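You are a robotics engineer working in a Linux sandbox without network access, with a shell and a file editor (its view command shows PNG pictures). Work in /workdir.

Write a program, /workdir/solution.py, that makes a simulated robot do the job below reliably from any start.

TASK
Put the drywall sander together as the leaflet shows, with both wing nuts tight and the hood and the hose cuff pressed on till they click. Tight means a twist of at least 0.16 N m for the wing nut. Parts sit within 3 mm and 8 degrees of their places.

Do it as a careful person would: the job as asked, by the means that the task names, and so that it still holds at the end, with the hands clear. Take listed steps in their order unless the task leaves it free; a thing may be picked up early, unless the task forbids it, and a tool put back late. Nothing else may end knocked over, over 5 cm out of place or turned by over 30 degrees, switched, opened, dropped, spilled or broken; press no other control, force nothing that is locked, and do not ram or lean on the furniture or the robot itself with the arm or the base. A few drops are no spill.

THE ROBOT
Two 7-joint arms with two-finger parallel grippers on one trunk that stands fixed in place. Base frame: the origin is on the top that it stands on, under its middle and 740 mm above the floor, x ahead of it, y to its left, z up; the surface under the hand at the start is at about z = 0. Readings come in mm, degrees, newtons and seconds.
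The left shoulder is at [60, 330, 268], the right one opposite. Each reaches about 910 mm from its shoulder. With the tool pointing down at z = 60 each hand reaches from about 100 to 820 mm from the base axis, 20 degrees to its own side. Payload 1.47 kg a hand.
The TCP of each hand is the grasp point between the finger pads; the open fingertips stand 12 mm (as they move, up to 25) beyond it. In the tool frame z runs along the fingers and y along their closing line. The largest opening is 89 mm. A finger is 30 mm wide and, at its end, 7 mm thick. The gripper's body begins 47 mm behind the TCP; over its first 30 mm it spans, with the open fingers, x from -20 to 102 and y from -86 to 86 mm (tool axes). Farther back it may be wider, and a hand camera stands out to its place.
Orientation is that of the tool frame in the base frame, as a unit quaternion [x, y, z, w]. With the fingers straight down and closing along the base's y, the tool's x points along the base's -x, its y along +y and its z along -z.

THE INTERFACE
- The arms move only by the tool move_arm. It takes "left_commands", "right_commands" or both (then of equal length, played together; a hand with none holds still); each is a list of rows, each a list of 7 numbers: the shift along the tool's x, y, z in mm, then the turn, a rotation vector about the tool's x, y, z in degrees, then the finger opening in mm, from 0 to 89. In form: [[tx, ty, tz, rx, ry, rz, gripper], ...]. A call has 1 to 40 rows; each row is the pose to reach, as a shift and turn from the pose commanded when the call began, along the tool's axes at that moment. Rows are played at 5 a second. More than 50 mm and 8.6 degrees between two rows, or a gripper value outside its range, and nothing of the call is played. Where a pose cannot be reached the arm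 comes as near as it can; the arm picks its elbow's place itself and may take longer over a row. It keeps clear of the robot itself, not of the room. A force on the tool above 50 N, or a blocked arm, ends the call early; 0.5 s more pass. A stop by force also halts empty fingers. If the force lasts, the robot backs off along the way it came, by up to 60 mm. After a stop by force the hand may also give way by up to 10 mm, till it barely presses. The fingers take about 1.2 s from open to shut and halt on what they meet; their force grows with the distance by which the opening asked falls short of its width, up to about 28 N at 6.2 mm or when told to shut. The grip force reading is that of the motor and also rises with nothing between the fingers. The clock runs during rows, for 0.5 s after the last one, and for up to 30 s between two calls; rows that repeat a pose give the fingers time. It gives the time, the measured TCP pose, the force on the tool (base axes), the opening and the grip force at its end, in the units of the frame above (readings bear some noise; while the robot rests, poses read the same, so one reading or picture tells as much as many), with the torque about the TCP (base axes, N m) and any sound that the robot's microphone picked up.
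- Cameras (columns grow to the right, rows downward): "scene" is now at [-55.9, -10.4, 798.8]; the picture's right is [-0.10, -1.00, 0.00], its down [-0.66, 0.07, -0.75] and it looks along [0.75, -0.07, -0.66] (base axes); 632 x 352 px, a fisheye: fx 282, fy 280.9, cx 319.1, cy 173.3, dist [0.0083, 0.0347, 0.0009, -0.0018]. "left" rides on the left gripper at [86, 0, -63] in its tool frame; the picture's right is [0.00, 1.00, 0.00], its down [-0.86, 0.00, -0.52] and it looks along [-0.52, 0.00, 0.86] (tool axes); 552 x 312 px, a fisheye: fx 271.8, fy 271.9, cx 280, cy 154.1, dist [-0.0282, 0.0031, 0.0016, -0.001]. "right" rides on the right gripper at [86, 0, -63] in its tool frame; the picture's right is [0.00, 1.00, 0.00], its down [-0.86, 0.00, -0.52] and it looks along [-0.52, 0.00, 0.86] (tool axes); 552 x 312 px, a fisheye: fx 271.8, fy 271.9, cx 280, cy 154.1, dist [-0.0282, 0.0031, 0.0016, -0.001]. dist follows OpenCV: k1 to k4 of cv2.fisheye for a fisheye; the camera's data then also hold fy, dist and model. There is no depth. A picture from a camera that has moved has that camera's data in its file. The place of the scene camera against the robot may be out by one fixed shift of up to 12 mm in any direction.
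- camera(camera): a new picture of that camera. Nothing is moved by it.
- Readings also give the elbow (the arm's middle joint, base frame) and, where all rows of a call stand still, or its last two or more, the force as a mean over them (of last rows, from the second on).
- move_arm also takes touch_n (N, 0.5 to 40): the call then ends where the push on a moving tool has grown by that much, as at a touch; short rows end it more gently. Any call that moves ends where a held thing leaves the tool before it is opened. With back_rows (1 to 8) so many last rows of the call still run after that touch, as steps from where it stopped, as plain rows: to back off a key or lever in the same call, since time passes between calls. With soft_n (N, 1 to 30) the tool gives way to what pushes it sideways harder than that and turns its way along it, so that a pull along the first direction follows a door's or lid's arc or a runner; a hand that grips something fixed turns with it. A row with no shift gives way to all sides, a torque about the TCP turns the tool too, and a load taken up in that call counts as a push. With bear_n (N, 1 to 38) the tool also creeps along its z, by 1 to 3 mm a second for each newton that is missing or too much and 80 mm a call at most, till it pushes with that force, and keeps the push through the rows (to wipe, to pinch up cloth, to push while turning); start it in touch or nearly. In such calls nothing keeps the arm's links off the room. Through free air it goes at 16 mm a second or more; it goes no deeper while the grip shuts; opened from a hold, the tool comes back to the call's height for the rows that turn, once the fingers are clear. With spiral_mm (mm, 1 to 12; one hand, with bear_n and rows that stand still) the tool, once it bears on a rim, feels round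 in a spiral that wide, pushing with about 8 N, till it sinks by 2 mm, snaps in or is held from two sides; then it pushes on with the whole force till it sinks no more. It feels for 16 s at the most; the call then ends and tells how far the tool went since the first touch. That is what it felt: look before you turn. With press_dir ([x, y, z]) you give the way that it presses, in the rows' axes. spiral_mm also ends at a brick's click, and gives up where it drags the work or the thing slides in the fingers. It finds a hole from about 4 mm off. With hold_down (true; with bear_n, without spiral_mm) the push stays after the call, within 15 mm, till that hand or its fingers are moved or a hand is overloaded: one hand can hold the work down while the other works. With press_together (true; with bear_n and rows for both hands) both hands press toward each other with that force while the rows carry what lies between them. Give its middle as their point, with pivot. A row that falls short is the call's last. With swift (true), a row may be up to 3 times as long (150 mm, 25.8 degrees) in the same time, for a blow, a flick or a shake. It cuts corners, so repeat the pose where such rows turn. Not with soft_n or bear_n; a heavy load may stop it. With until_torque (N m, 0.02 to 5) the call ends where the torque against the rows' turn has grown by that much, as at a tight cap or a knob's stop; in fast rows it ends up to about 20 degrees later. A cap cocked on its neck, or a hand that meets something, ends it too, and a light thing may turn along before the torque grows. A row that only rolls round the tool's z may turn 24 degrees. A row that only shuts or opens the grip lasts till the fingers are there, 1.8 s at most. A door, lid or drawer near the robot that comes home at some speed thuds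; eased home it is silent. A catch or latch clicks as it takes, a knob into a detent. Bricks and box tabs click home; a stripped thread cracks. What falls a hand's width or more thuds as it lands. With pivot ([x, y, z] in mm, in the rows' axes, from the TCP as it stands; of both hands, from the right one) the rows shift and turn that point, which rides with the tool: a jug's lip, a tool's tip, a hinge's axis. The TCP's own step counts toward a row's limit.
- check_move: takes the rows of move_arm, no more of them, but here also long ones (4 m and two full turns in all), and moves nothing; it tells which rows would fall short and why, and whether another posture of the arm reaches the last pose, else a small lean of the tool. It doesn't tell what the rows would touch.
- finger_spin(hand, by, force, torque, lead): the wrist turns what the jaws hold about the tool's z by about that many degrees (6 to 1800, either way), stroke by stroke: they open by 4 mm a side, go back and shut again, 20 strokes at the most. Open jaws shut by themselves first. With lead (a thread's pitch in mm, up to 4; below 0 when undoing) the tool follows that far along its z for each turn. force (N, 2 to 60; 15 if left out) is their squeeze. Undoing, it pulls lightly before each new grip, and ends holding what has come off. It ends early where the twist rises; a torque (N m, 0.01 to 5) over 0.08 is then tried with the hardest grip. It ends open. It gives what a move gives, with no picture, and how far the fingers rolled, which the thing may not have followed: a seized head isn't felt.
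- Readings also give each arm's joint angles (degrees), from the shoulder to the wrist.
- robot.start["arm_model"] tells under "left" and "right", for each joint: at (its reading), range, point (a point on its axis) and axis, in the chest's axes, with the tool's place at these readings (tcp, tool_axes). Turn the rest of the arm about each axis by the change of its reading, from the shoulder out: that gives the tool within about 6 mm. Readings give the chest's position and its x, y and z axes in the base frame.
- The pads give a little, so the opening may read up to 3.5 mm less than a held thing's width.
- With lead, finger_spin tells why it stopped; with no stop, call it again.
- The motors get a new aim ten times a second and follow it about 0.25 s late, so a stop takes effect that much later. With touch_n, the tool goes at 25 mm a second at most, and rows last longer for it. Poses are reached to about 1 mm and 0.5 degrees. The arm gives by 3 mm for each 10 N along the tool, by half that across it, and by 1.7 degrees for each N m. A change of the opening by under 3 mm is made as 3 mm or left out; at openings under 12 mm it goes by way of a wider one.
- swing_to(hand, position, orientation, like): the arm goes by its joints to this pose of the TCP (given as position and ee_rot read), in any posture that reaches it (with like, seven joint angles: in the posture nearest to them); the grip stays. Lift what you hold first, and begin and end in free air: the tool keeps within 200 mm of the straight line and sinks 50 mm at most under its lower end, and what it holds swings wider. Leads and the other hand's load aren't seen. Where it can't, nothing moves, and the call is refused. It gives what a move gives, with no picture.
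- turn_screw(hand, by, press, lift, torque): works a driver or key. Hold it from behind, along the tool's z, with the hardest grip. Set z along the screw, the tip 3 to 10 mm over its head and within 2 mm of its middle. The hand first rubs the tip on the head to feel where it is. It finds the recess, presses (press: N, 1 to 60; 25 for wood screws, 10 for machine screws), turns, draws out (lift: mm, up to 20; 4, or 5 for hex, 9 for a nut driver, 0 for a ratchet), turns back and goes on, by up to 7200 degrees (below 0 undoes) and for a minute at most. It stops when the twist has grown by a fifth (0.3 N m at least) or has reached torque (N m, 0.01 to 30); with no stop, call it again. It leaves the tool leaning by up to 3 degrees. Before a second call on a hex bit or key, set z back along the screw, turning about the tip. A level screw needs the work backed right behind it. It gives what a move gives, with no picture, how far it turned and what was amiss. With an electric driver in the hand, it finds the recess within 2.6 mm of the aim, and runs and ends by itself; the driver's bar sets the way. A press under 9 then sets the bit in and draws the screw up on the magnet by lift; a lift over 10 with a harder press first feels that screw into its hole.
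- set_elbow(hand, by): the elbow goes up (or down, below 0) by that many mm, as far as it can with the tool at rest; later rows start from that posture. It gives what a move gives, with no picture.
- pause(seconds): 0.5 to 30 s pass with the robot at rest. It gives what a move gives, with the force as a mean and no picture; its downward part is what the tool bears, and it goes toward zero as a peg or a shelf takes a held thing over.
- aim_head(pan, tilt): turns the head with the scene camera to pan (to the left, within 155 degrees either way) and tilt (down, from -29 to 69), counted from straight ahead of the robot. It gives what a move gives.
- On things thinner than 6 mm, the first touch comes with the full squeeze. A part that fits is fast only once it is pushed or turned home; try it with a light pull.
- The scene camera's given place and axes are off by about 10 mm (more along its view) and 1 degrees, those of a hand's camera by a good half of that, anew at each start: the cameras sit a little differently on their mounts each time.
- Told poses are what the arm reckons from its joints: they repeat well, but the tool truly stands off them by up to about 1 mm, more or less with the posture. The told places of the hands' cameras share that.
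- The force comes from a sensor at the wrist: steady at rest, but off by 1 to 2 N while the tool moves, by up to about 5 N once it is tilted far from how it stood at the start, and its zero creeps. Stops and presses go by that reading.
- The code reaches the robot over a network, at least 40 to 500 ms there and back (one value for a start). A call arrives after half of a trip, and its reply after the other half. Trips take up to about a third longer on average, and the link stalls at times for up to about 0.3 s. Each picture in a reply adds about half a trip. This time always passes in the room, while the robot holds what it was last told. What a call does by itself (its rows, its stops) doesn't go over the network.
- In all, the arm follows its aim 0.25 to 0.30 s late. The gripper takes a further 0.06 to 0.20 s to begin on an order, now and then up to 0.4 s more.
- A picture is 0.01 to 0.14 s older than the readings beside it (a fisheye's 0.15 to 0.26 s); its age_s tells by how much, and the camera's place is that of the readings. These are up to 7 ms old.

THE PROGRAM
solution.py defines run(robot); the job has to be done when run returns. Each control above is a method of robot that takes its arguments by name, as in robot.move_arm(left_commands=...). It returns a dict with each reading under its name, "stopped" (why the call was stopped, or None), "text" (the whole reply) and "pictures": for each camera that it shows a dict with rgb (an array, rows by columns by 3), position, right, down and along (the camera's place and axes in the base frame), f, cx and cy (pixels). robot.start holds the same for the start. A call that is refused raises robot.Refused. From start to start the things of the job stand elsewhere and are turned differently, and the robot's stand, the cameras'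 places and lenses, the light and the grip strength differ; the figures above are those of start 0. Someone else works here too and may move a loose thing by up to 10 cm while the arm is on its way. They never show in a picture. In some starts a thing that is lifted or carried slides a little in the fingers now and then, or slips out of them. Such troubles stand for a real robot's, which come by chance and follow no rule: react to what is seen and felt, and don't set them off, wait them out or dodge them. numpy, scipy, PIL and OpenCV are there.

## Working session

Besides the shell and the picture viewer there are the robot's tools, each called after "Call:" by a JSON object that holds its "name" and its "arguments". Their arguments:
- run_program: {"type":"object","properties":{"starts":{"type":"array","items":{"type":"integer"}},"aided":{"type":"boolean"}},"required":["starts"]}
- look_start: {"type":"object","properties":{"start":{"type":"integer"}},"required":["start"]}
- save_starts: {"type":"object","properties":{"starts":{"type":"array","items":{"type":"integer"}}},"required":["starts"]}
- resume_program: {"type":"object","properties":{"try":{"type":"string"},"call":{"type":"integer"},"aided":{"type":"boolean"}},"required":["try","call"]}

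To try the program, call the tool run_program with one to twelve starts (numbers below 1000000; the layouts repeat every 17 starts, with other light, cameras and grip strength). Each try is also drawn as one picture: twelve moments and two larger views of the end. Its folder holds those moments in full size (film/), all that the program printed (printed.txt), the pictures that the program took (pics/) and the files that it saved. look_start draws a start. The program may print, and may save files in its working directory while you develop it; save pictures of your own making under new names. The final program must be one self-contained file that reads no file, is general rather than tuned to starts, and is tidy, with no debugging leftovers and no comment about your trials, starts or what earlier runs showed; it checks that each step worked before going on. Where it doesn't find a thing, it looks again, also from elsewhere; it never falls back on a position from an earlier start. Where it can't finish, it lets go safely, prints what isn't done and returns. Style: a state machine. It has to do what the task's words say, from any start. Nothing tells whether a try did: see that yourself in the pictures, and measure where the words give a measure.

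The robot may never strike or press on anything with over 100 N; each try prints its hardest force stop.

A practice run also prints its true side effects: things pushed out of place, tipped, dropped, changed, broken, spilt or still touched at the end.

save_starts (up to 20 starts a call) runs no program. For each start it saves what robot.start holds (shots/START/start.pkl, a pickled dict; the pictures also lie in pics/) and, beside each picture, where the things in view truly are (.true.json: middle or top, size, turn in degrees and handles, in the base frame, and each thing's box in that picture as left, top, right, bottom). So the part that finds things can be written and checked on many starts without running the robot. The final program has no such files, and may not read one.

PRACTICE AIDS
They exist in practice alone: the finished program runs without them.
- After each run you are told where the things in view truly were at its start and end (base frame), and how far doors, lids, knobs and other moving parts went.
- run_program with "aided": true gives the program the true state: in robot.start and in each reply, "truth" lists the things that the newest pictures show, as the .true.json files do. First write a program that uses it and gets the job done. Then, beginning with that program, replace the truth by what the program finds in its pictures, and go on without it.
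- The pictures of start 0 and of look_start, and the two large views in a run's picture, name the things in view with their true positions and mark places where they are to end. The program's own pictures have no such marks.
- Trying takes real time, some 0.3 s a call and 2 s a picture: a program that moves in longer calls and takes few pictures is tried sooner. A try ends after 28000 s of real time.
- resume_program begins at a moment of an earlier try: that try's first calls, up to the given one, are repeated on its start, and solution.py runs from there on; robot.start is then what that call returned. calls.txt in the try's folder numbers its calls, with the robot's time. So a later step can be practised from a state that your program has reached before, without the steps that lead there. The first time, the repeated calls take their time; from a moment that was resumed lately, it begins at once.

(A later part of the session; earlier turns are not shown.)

View /workdir/pics/chk3.png

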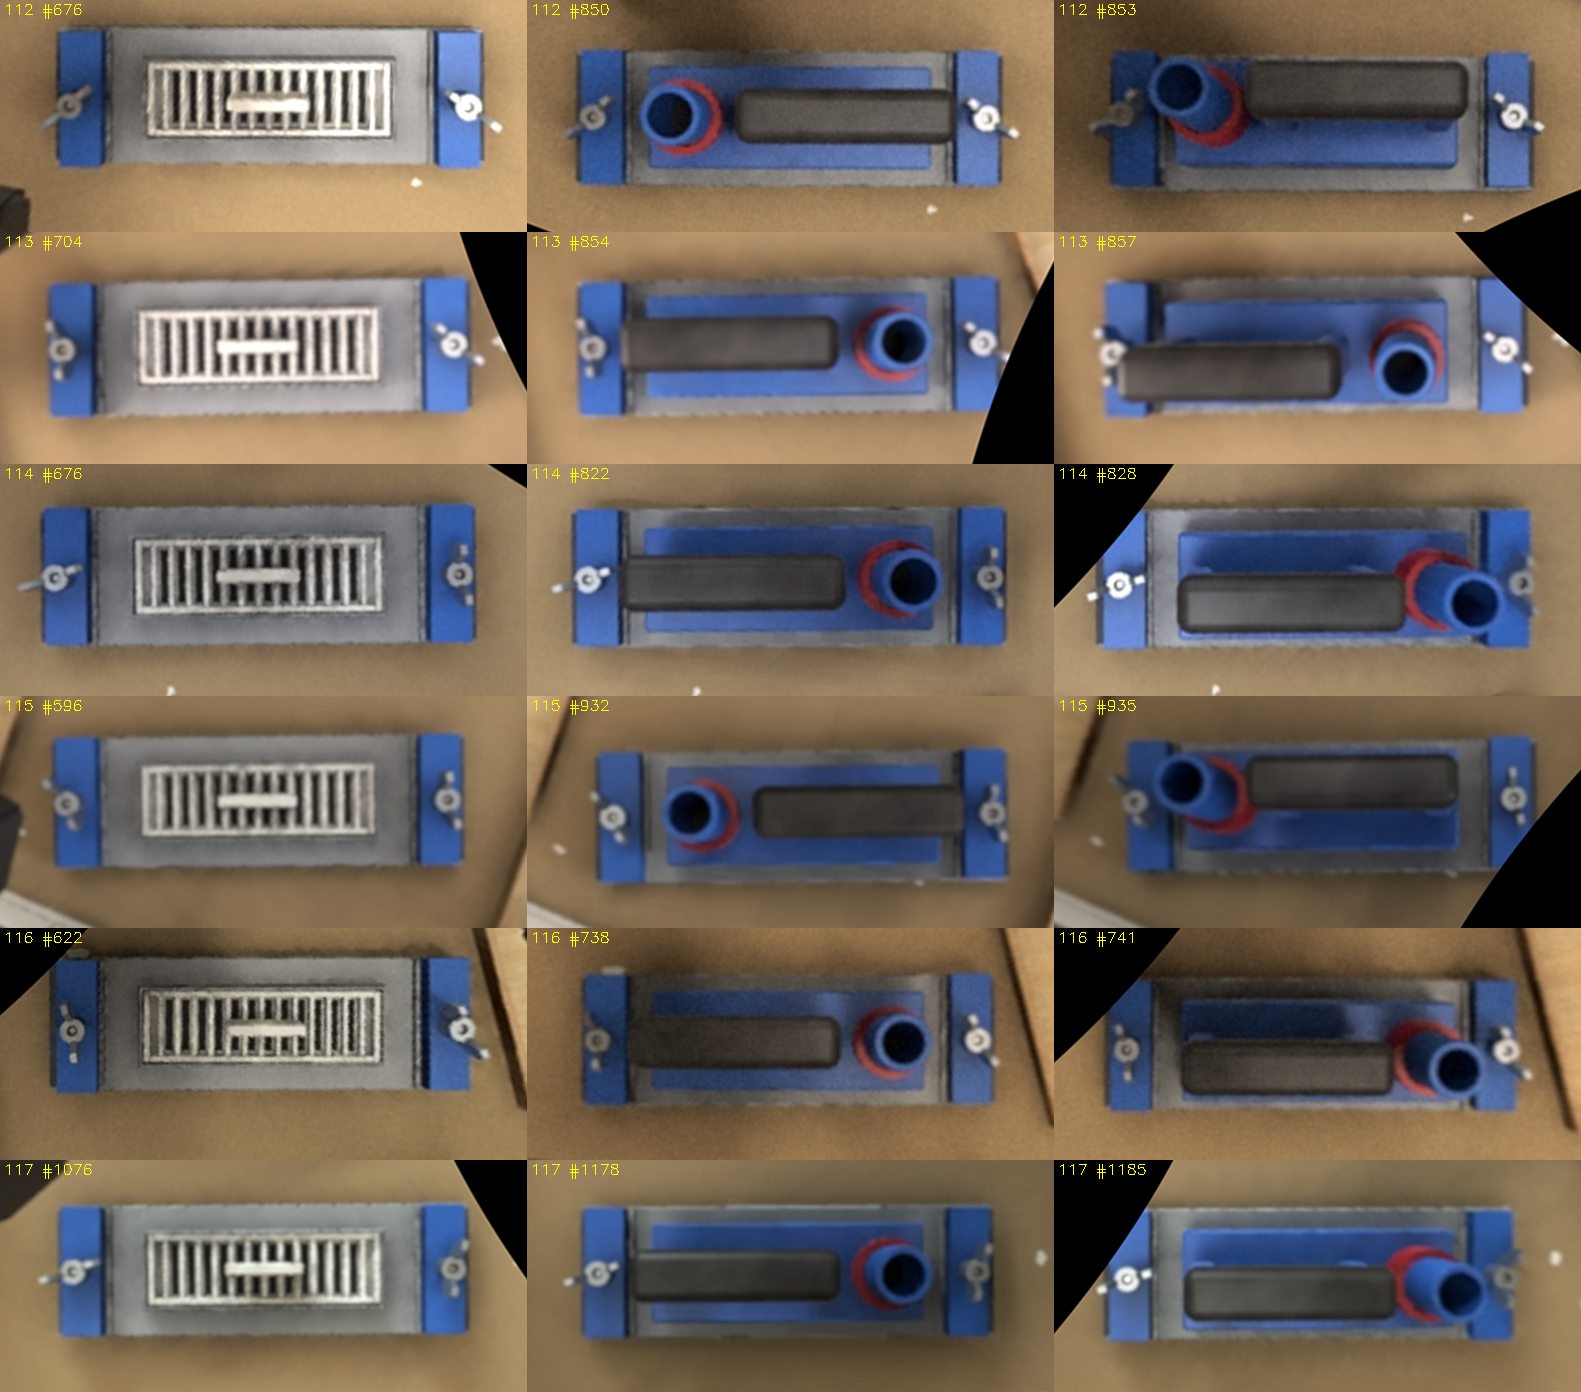

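View /workdir/pics/chk4.png

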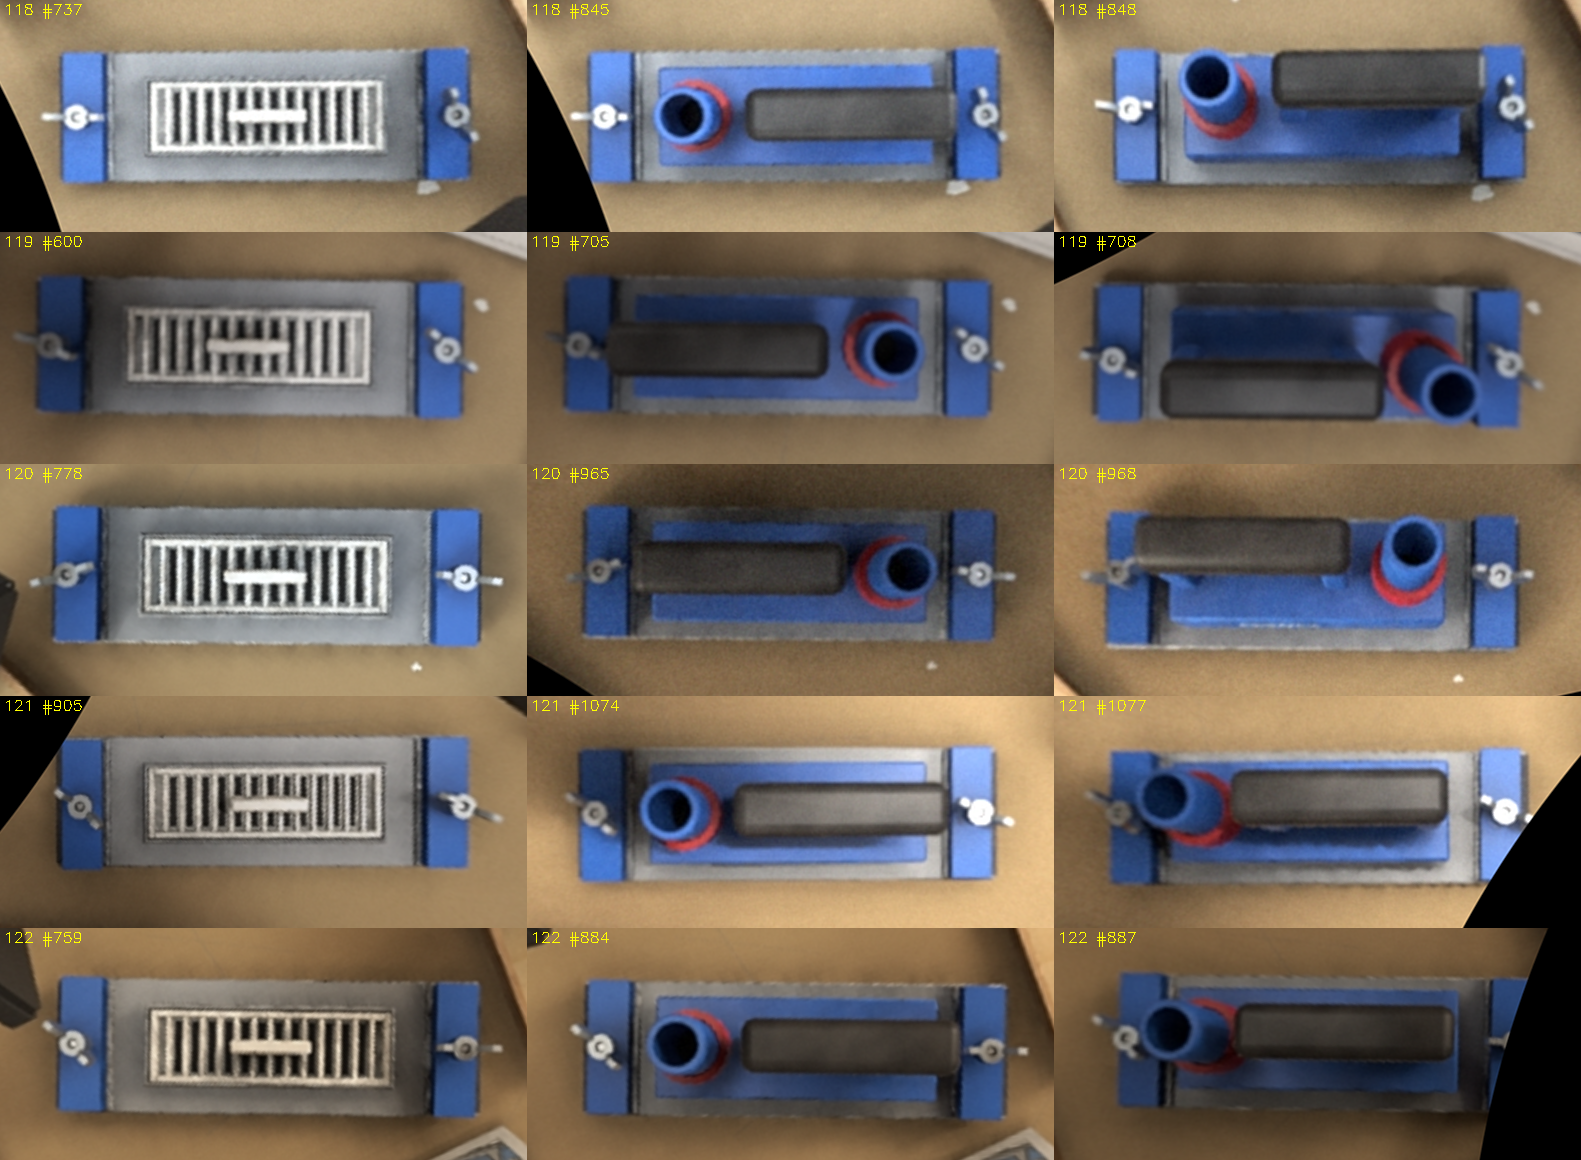

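View /workdir/runs/051_start123/film.png

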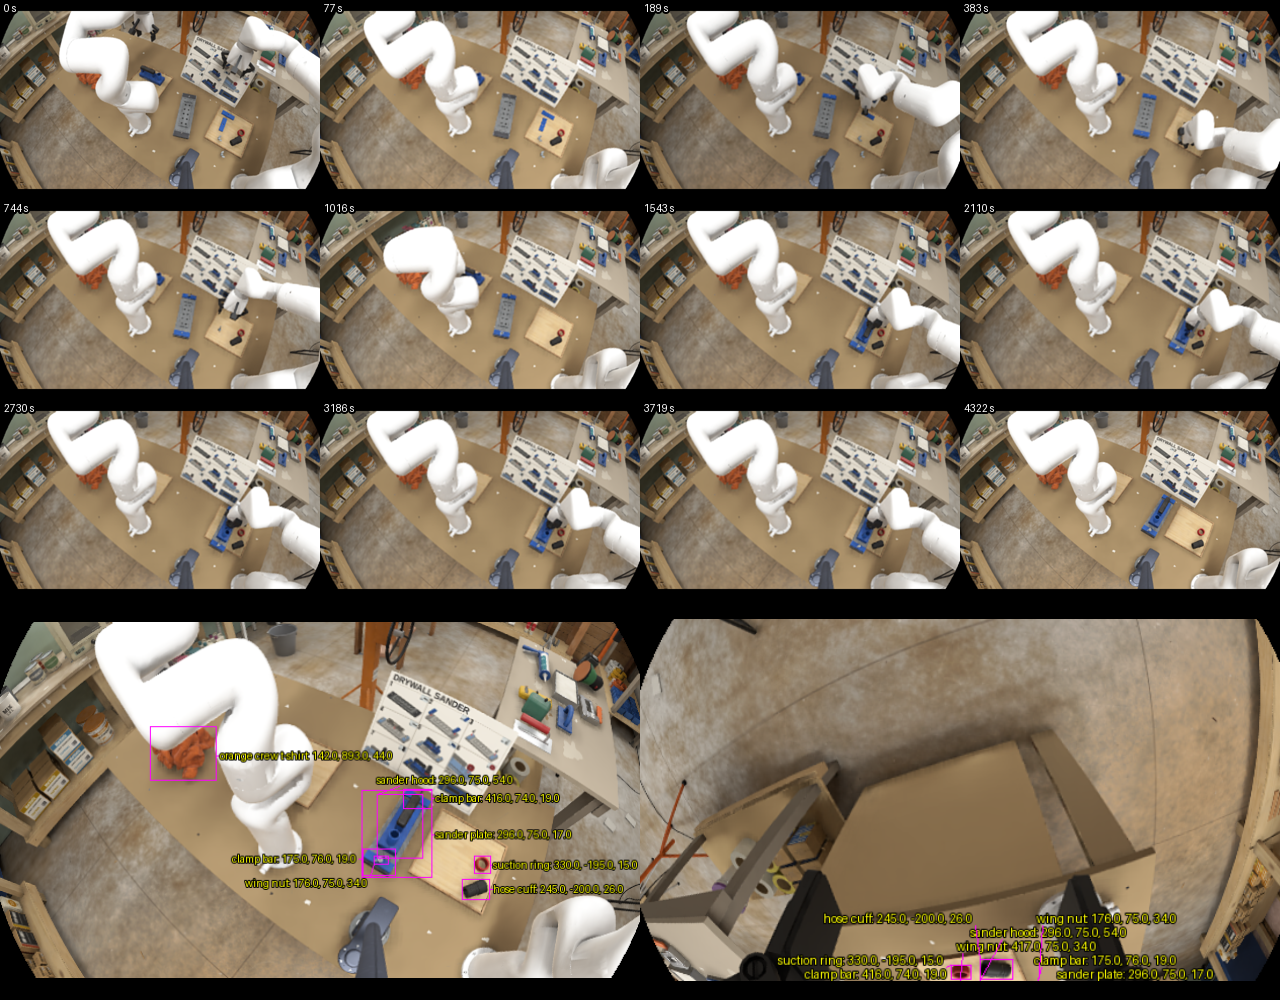

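```bash
cd /workdir; ls; cmp solution.py dev/solution_051.py && echo same; wc -l src/*; cat src/60_hands*
```

```text
__pycache__
dev
log.txt
pics
runs
shots
solution.py
src
start0
same
   187 src/10_geometry.py
   160 src/20_parts.py
   476 src/25_vision.py
   506 src/30_arms.py
   515 src/40_grasps.py
   213 src/50_eyes.py
   295 src/60_hands.py
   220 src/70_job.py
  2572 total
# ---------------------------------------------------------------- handling

THREAD_PITCH, NUT_TRAVEL = 1.0, 6.0
SNUG_TORQUE, TIGHT_TORQUE, LEAST_TORQUE = 0.1, 0.3, 0.22


def pecks(shape):
    """The shifts, and for a long part the turns too, with which a way in is felt for; the least first."""
    yaws = (0, 0.9, -0.9) if shape in (GRID, HOOD) else (0,)
    cells = itertools.product(range(-4, 5), range(-4, 5), yaws)
    tries = [(1.4 * (i + j / 2), 1.4 * j * np.sqrt(0.75), yaw) for i, j, yaw in cells]
    tries.sort(key=lambda peck: (round(np.hypot(*peck[:2]) + 2 * abs(peck[2]), 1), heading(peck)))
    return tries[:37 + 7 * (len(yaws) - 1)]


class Fit:
    """How a part goes in.

    ledge: how high over its seat it stands when it misses; aside: how far off it surely misses;
    force: the push to feel with; depth: how far it sinks by that push at least;
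    pusher: the opening of the fingertips that press it on till it clicks, if it has to click.
    """

    def __init__(self, ledge, aside, force, depth, pusher=None):
        self.ledge, self.aside, self.force, self.depth, self.pusher = ledge, aside, force, depth, pusher


FITS = {
    BAR: Fit(20, 7, 7, 14),
    NUT: Fit(10, 6, 14, 2.5),
    GRID: Fit(8, 4.5, 4, 5.5),
    HOOD: Fit(8, 3.5, 4, 4.5, pusher=0),
    RING: Fit(47, 5, 6, 40),
    CUFF: Fit(27, 5, 8, 6, pusher=18),
}


class Load:
    """A part in the fingers: its pose in the tool frame, and the width at which it is held."""

    def __init__(self, part, in_hand, width):
        self.part, self.in_hand, self.width = part, in_hand, width


def height(T):
    return T[2, 3]


class Hand:
    """What one arm does with parts."""

    def __init__(self, arm):
        self.arm, self.cell, self.room = arm, arm.cell, arm.cell.room

    def holds(self):
        load = self.arm.load
        return load is not None and self.arm.width > max(load.width - 6, 0.4 * load.width)

    def check_hold(self):
        if not self.holds():
            raise Setback(f"the {self.arm.load.part.shape.name} slipped out of the fingers")

    def rise(self, by):
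        self.arm.move(shift(z=by) @ self.arm.commanded, step=15)

    def lower(self, expected, force, doubt=3.0):
        """Lowers the load till it touches, as is expected at a pose; tells whether it did."""
        beyond = doubt + 0.4 * force
        touched = self.arm.feel(shift(z=-beyond) @ expected, force, slow=beyond + 8)
        self.check_hold()
        return touched

    def approach(self, thing, grasp, then=()):
        """Hovers over a thing, ready to come down to a grasp."""
        hover, *down = grasp.way_down(thing.place)
        self.arm.other.park()
        self.arm.grip(grasp.opening)
        self.arm.travel(hover, then=[*down, *then], rest=1)

    def come_down(self, thing, grasp, beyond, force, slow):
        """Feels its way down to a grasp and so far beyond it; returns how high over the grasp it touched, if it did."""
        _, low, tool = grasp.way_down(thing.place)
        aslant = grasp.slope[:2].any()
        if (aslant and self.arm.feel(low, force, slow=8)) or self.arm.feel(shift(z=-beyond) @ tool, force, slow):
            return height(self.arm.tool) - height(tool)
        return None

    def close_on(self, part, grasp):
        """From above it, closes on a part; for a low pinch the fingers feel for the ground first."""
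        arm, tool = self.arm, part.place @ grasp.tool
        growth = (tip_length(grasp.width) - tip_length(grasp.opening)) * -tool[2, 2]
        low = self.room.headroom(placed_balls(tool, finger_ends(grasp.width))) < 0.5
        touch = self.come_down(part, grasp, growth + 6 if low else 0, 5, slow=16 if low else 8)
        if touch is not None:
            if touch + growth > 2.5:
                raise Setback(f"the fingers met something on their way to the {part.shape.name}")
            self.rise(growth + 0.2)
        return arm.grip(grasp.width - 10)

    def take(self, part, grasp):
        """Closes on a part and lifts it."""
        arm, tool = self.arm, part.place @ grasp.tool
        width = self.close_on(part, grasp)
        as_meant = max(grasp.width - 4, 1.2) < width < grasp.width + 3
        if not as_meant and part.shape is NUT:
            width = arm.grip(0)
        if not as_meant and (part.shape is not NUT or width < 10):
            arm.grip(grasp.opening)
            raise Setback(f"the fingers did not close rightly on the {part.shape.name}")
        missed = (inverse(arm.tool) @ tool)[:3, 3] * (1, 0, 1)
        arm.load = Load(part, shift(*missed) @ inverse(grasp.tool), width)
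        part.place = None
        low = shift(z=LAST_DROP) @ arm.commanded
        arm.play([low, *tool_line(low, shift(*grasp.slope) @ low, step=15)])
        self.check_hold()
        if not as_meant:
            raise Setback(f"the {part.shape.name} lies askew in the fingers")

    def slide(self, thing, plan):
        """Sets the shut fingertips down beside a part or inside a board's rim, and slides it along with them."""
        arm, tool, way = self.arm, thing.place @ plan.grasp.tool, plan.slide
        self.approach(thing, plan.grasp, then=[shift(*way) @ tool])
        if (self.come_down(thing, plan.grasp, 4, 4, slow=12) or 0) > 1.5:
            raise Setback(f"the fingertips met something on their way down to the {thing.shape.name}")
        self.rise(1.5)
        arm.move(shift(*way) @ arm.commanded, step=3, pressing=True, touch_n=20)
        arm.move(shift(*-0.08 * way) @ arm.commanded)
        self.rise(HOVER)
        thing.place = shift(*0.9 * way) @ thing.place

    def slide_plate(self, plan):
        """Takes the plate by its frame and slides it over the table."""
        arm, plate, grasp = self.arm, self.room.plate, plan.grasp
        start, goal = plate.place @ grasp.tool, plan.places[0] @ grasp.tool
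        self.approach(plate, grasp, then=[goal])
        if abs(self.close_on(plate, grasp) - grasp.width) > 4:
            raise Setback("the fingers did not close rightly on the plate")
        held = inverse(arm.tool) @ plate.place
        arm.play(tool_line(arm.commanded, goal @ inverse(start) @ arm.commanded, step=3, turn=1.5), touch_n=15)
        place = arm.tool @ held
        self.room.move_plate(shift(*place[:2, 3]) @ spin(z=heading(place[:3, 0])))
        arm.grip(grasp.opening)
        self.rise(HOVER)

    def let_go(self, gap_each_side):
        """Opens the fingers; returns where the load was."""
        arm = self.arm
        place = arm.tool @ arm.load.in_hand
        arm.load = None
        arm.grip(arm.width + 2 * gap_each_side)
        return place

    def withdraw(self):
        """Lifts the hand into free air, opening it first if it grips something that is to stay."""
        arm = self.arm
        if arm.load is None and arm.opening < arm.width - 1:
            arm.grip(arm.width + 8)
        if height(arm.commanded) < TRAVEL_HEIGHT - 5:
            arm.move(raised(arm.commanded, min(height(arm.commanded) + 90, TRAVEL_HEIGHT)), step=15)

    def carry_to_any(self, plans):
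        """Carries the load to the first pose that can be reached; each plan is that pose and those to follow."""
        self.arm.other.park()
        for index, (goal, *then) in enumerate(plans):
            with contextlib.suppress(Blocked):
                self.arm.travel(goal, then, rest=1)
                self.check_hold()
                return index
        raise Blocked(f"no clear way for the {self.arm.load.part.shape.name}")

    def put_down(self, places):
        part = self.arm.load.part
        tools = [place @ inverse(self.arm.load.in_hand) for place in places]
        tool = tools[self.carry_to_any([(shift(z=HOVER) @ tool, tool) for tool in tools])]
        self.lower(tool, 4, doubt=14)
        place = self.let_go(2)
        self.arm.grip(self.arm.width + 12)
        self.rise(HOVER)
        middle = apply(place, part.shape.middle)
        part.place = settled(part.shape, part.shape.resting(pose(place[:3, :3]), middle, self.room.ground(middle)))

    def insert(self, seats):
        """Brings the load onto the first of these seats within reach, by feel; returns that seat."""
        arm, shape = self.arm, self.arm.load.part.shape
        fit = FITS[shape]
        homes = [self.room.plate.place @ seat @ inverse(arm.load.in_hand) for seat in seats]
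        index = self.carry_to_any([[shift(z=fit.ledge + HOVER) @ home] + [home @ turn for turn in turns_at_seat(shape)]
                                   for home in homes])
        ledge = self.find_ledge(shift(z=fit.ledge) @ homes[index], fit)
        if not any(self.peck(shift(x, y) @ ledge @ spin(z=yaw), fit) for x, y, yaw in pecks(shape)):
            raise Setback(f"the {shape.name} found no way in")
        return seats[index]

    def find_ledge(self, expected, fit):
        """Sets the load down beside its way in, to feel how high it stands when it misses."""
        arm, above = self.arm, self.arm.commanded
        for side in both(fit.aside):
            arm.move(above @ shift(y=side), rest=1)
            touched = self.lower(expected @ shift(y=side), fit.force)
            excess = height(arm.tool) - height(expected)
            if touched and -min(fit.depth, 4) < excess < 14:
                slid = shift(z=excess) @ expected
                arm.load.in_hand = inverse(slid) @ expected @ arm.load.in_hand
                arm.play([raised(arm.commanded, height(slid) + 2.5)])
                return slid
            arm.move(above @ shift(y=side))
        raise Setback(f"the seat for the {arm.load.part.shape.name} is not where it was seen")

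    def peck(self, spot, fit):
        """Sets the load down at a spot on its ledge; tells whether it went in, and lifts it again if not."""
        arm, shape = self.arm, self.arm.load.part.shape
        weight = self.weigh(shift(z=2.5) @ spot)
        self.lower(spot, fit.force)
        sunk = height(spot) - height(arm.tool)
        if sunk > 2.5:
            for force in (fit.force, 16):
                self.lower(shift(z=-fit.ledge) @ spot, force)
                if height(spot) - height(arm.tool) > fit.depth:
                    return True
            raise Setback(f"the {shape.name} sticks on its way in")
        pull = self.weigh(raised(arm.commanded, height(spot) + 2.5)) - weight
        return shape is NUT and sunk > 0.9 and pull > 0.7 and self.lower(spot, fit.force)

    def weigh(self, tool):
        """Rests at a pose near by; returns the downward force on the hand there."""
        self.arm.play([tool] * 3)
        return -self.arm.read("contact_force")[2]

    def press_on(self, part, place):
        """Presses a part that sits loosely at a place down with the fingertips; tells whether it clicked."""
        arm, opening, clicks = self.arm, FITS[part.shape].pusher, self.cell.clicks
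        top = part.shape.corners[:, 2].max() + tip_length(opening)
        above = raised(arm.commanded, height(place) + top + 8)
        arm.move(above)
        arm.grip(opening)
        for force in (36, 39):
            arm.feel(shift(z=height(part.place) + top - 17 - height(above)) @ above, force, slow=60)
            arm.move(above, rest=1)
            if self.cell.clicks > clicks:
                return True
        return False

    def twist(self):
        """The torque against the hand's roll."""
        return -self.arm.read("ft_torque") @ self.arm.tool[:3, 2]

    def roll_from(self, start):
        return (heading(start[:3, 0]) - heading(self.arm.commanded[:3, 0]) + 45) % 360 - 45

    def catch_wings(self):
        """Closes on a nut's wings, clear of its hub; returns how far the hand had to rise for it."""
        risen = 0
        for _ in range(4):
            width = self.arm.grip(0)
            if 1.2 < width < 8:
                return risen
            step = 2 if width >= 8 else -2
            self.arm.grip(24)
            self.rise(step)
            risen += step
        raise Setback("the wing nut's wings were not caught")

    def screw_down(self):
        """Turns the nut in the fingers down its thread, half a turn at a time, and twists it tight."""
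        arm, turned = self.arm, 0.0
        start, slack = arm.commanded, self.twist()
        for _ in range(2 * int(NUT_TRAVEL / THREAD_PITCH) + 10):
            roll = self.roll_from(start)
            if roll > 172:
                arm.play([start @ spin(z=roll)])
                arm.grip(48)
                arm.play([arm.commanded @ spin(z=-angle) for angle in [*range(20, 181, 20), 180]])
                slack, roll = self.twist(), roll - 180
                start = shift(z=self.catch_wings()) @ start
            angles = np.linspace(roll, 180, int((180 - roll) / 7.5) + 2)
            stroke = [start @ shift(z=3.5 + THREAD_PITCH * (angle - roll) / 360) @ spin(z=angle) for angle in angles]
            arm.play(stroke[:1] * 2, pressing=True)
            snug = arm.play(stroke[1:], pressing=True, until_torque=SNUG_TORQUE)
            turn = self.roll_from(start) - roll
            start, turned = start @ shift(z=THREAD_PITCH * turn / 360), turned + turn
            if snug and self.tighten(start, slack):
                return turned * THREAD_PITCH / 360
        raise Setback("the wing nut does not get tight")

    def tighten(self, start, slack):
        """Twists a snug nut on, bearing down on it so that the plate stays put; tells whether it got tight."""
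        arm, roll, torque = self.arm, self.roll_from(start), 0.0
        pressed = start @ shift(z=6.5)
        for angle in roll + np.arange(0, 45, 4):
            arm.play([pressed @ spin(z=angle)] * 3, pressing=True)
            torque = self.twist() - slack
            if torque > TIGHT_TORQUE:
                break
        arm.play([pressed @ spin(z=angle - 2), start @ spin(z=angle - 2)])
        return torque > LEAST_TORQUE
```

```bash
cd /workdir; cat src/70_job*
```

```text
# ---------------------------------------------------------------- the job

STEPS = (BAR, BAR, NUT, NUT, GRID, HOOD, RING, CUFF)
MOST_SETBACKS, MOST_RESTAGINGS = 14, 10


class State(enum.Enum):
    SURVEY = enum.auto()
    PLACE_PLATE = enum.auto()
    CHOOSE = enum.auto()
    MEASURE = enum.auto()
    PLAN = enum.auto()
    PICK = enum.auto()
    RESTAGE = enum.auto()
    MAKE_ROOM = enum.auto()
    FIT = enum.auto()
    SCREW = enum.auto()
    PRESS = enum.auto()
    ADVANCE = enum.auto()
    RECOVER = enum.auto()
    FINISH = enum.auto()


class Job:
    """The state machine: each state is a method that does its work and names the next state."""

    def __init__(self, robot):
        self.cell = Cell(robot)
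        self.room = self.cell.room
        self.eyes, self.planner = Eyes(self.cell), Planner(self.cell)
        self.hands = {arm: Hand(arm) for arm in self.cell.arms}
        self.step = self.setbacks = self.restagings = self.clicks = 0
        self.part = self.arm = self.move = self.blocked = self.plate_home = None
        self.surveyed = self.board_drawn = False
        self.measured_by = {}
        self.troubles = collections.Counter()

    @property
    def hand(self):
        return self.hands[self.arm]

    def run(self):
        state = State.SURVEY
        while state is not None:
            try:
                state = getattr(self, state.name.lower())()
            except Exception as trouble:
                state = self.after_setback(state, trouble)

    def after_setback(self, state, trouble):
        print(f"{state.name.lower()}: {trouble}")
        self.setbacks += 1
        self.troubles[self.part] += 1
        if state is State.FINISH:
            return None
        return State.RECOVER if self.setbacks <= MOST_SETBACKS else State.FINISH

    def survey(self):
        for arm in self.cell.arms:
            arm.draw_back()
        self.surveyed = False
        self.eyes.survey(scatter=40 if self.setbacks else 0)
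        self.surveyed = True
        return State.PLACE_PLATE

    def place_plate(self):
        """Slides the plate a little if a stud stands where no arm can work on it."""
        if self.plate_home is None:
            self.plate_home = self.room.plate.place
        move = self.planner.placing_plate(self.plate_home) if STEPS[self.step] in (BAR, NUT) else None
        if move:
            self.eyes.measure_plate(move.grasp.arm)
            self.hands[move.grasp.arm].slide_plate(move)
            self.eyes.measure_plate(move.grasp.arm)
            if gap(self.room.plate.place, move.places[0])[0] > 10:
                raise Setback("the plate did not slide to its place")
        return State.CHOOSE

    def choose(self):
        """Picks the part for the step: of two alike, the one that gave less trouble and lies more freely."""
        shape = STEPS[self.step]
        parts = [part for part in self.room.loose() if part.shape is shape and part.place is not None]
        if not parts:
            self.surveyed = False
            raise Setback(f"no {shape.name} was found")
        return self.turn_to(min(parts, key=lambda part: (self.troubles[part], -self.room.space_round(part))))

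    def turn_to(self, part, blocked=None):
        self.part, self.blocked, self.measured_by = part, blocked, {}
        self.arm = min(self.cell.arms, key=lambda arm: np.linalg.norm(arm.chain.shoulder - part.middle))
        return State.PLAN

    def measure(self):
        """Measures the part with the chosen arm's camera; where that gets no view, the other arm's will do."""
        self.measured_by[self.arm] = False
        with contextlib.suppress(Blocked):
            self.eyes.measure(self.arm, self.part)
            self.measured_by[self.arm] = True
        if any(self.measured_by.values()):
            return State.PLAN
        if self.arm.other in self.measured_by:
            raise Setback(f"no arm gets a view of the {self.part.shape.name}")
        self.arm = self.arm.other
        return State.MEASURE

    def plan(self):
        self.move = self.planner.plan(self.part, self.arm, self.blocked)
        if self.move:
            self.arm = self.move.grasp.arm
        elif self.measured_by:
            return State.MAKE_ROOM
        return State.PICK if self.arm in self.measured_by else State.MEASURE

    def make_room(self):
        """Frees a part that cannot be taken: draws the board aside a little, nudges the part, or moves a neighbour."""
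        part, planner = self.part, self.planner
        rim = None if self.board_drawn else planner.rim_beside(part)
        move = rim and planner.sliding(rim, part)
        if move:
            self.hands[move.grasp.arm].slide(rim, move)
            self.board_drawn = True
            return State.SURVEY
        move = planner.nudging(part)
        if move:
            self.hands[move.grasp.arm].slide(part, move)
            return self.after_restaging()
        obstacle = None if self.blocked else planner.obstacle(part, self.arm)
        if obstacle is None:
            planner.spurned.clear()
            raise Setback(f"no way to take the {part.shape.name}")
        return self.turn_to(obstacle, blocked=part)

    def pick(self):
        grasp, part = self.move.grasp, self.part
        if self.move.seats:
            self.eyes.measure_plate(self.arm)
        self.planner.spurned.append((self.arm, part.place @ grasp.tool))
        self.hand.approach(part, grasp)
        self.eyes.confirm(self.arm, part)
        self.hand.take(part, grasp)
        self.planner.spurned.pop()
        return State.FIT if self.move.seats else State.RESTAGE

    def restage(self):
        """Puts the part down so that it can be taken for fitting."""
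        self.hand.put_down(self.move.places)
        return self.after_restaging()

    def after_restaging(self):
        self.restagings += 1
        if self.restagings > MOST_RESTAGINGS:
            raise Setback(f"the {self.part.shape.name} does not come to stand as it should")
        self.measured_by = {}
        return State.CHOOSE if self.blocked else State.MEASURE

    def fit(self):
        self.clicks = self.cell.clicks
        self.part.seat = self.hand.insert(self.move.seats)
        self.room.move_plate(self.room.plate.place)
        if self.part.shape is NUT:
            return State.SCREW
        if FITS[self.part.shape].pusher is not None:
            return State.PRESS
        self.hand.let_go(4)
        return State.ADVANCE

    def screw(self):
        """A nut counts as fitted only once it is down and tight."""
        seat, self.part.seat, self.arm.load = self.part.seat, None, None
        if self.hand.screw_down() < NUT_TRAVEL - 2.5:
            raise Setback("the wing nut got tight before it was down")
        self.part.seat = seat
        return State.ADVANCE

    def press(self):
        place = self.hand.let_go(4)
        if self.cell.clicks == self.clicks and not self.hand.press_on(self.part, place):
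            self.part.seat = None
            raise Setback(f"the {self.part.shape.name} did not click")
        return State.ADVANCE

    def advance(self):
        self.hand.withdraw()
        self.step += 1
        self.setbacks = self.restagings = 0
        return State.CHOOSE if self.step < len(STEPS) else State.FINISH

    def set_down_load(self, hand):
        """Puts a part that is still held on a free spot; looks for one that has slipped out."""
        arm, load = hand.arm, hand.arm.load
        if hand.holds():
            hand.put_down(self.planner.places_for(arm))
        else:
            arm.load = None
            self.eyes.seek(arm, arm.tool[:3, 3])
            self.surveyed &= load.part.place is not None

    def recover(self):
        for hand in self.hands.values():
            hand.withdraw()
            if hand.arm.load:
                self.set_down_load(hand)
        return State.PLACE_PLATE if self.surveyed and self.setbacks % 3 else State.SURVEY

    def finish(self):
        """Leaves the hands empty and clear, and tells what is not done."""
        if self.step < len(STEPS):
            print("not done:", ", ".join(shape.name for shape in STEPS[self.step:]))
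        else:
            print("the sander is assembled")
        for hand in self.hands.values():
            hand.withdraw()
            if hand.holds():
                self.set_down_load(hand)
            with contextlib.suppress(Setback):
                hand.arm.park()


def run(robot):
    Job(robot).run()
```

```bash
cd /workdir; ls runs | tail -15; cat runs/051_start123/printed.txt | head -60; grep -n -i "click" runs/051_start123/calls.txt | head; sed -n 680,730p runs/051_start123/calls.txt | cut -c1-260
```

```text
050_start109
050_start110
050_start111
051_start112
051_start113
051_start114
051_start115
051_start116
051_start117
051_start118
051_start119
051_start120
051_start121
051_start122
051_start123
pick: the wing nut slipped out of the fingers
pick: the dust grid slipped out of the fingers
fit: the hood sticks on its way in
pick: the hood has been moved
fit: the hood found no way in
fit: the seat for the hood is not where it was seen
fit: the hood found no way in
pick: the hood has been moved
fit: the seat for the hood is not where it was seen
fit: the hood found no way in
fit: the seat for the hood is not where it was seen
fit: the hood found no way in
fit: the seat for the hood is not where it was seen
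fit: the hood found no way in
fit: the seat for the hood is not where it was seen
fit: the hood sticks on its way in
pick: the hood has been moved
not done: hood, suction ring, hose cuff
680 1222.9 s move_arm
681 1224.2 s move_arm
682 1226.5 s move_arm
683 1228.0 s move_arm
684 1229.0 s check_move
685 1234.8 s move_arm
686 1235.9 s move_arm
687 1237.8 s move_arm
688 1239.5 s move_arm
689 1240.6 s move_arm
690 1242.0 s move_arm
691 1242.4 s check_move
692 1247.8 s move_arm
693 1249.2 s swing_to
694 1250.5 s swing_to
695 1251.9 s swing_to
696 1253.8 s move_arm
697 1254.2 s check_move
698 1258.6 s move_arm
699 1260.0 s swing_to
700 1261.4 s swing_to
701 1261.7 s check_move
702 1267.4 s move_arm
703 1267.6 s camera
704 1268.1 s check_move
705 1273.8 s move_arm
706 1275.0 s move_arm
707 1276.3 s swing_to
708 1277.7 s swing_to
709 1279.0 s swing_to
710 1279.2 s check_move
711 1282.5 s move_arm
712 1282.7 s camera
713 1283.7 s check_move
714 1286.0 s move_arm
715 1286.2 s camera
716 1286.6 s check_move
717 1287.5 s move_arm
718 1288.8 s swing_to
719 1290.0 s swing_to
720 1290.2 s check_move
721 1291.8 s move_arm
722 1292.0 s camera
723 1292.8 s check_move
724 1294.2 s move_arm
725 1295.6 s swing_to
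726 1297.0 s swing_to
727 1297.2 s check_move
728 1299.1 s move_arm
729 1299.3 s camera
730 1299.7 s check_move
```

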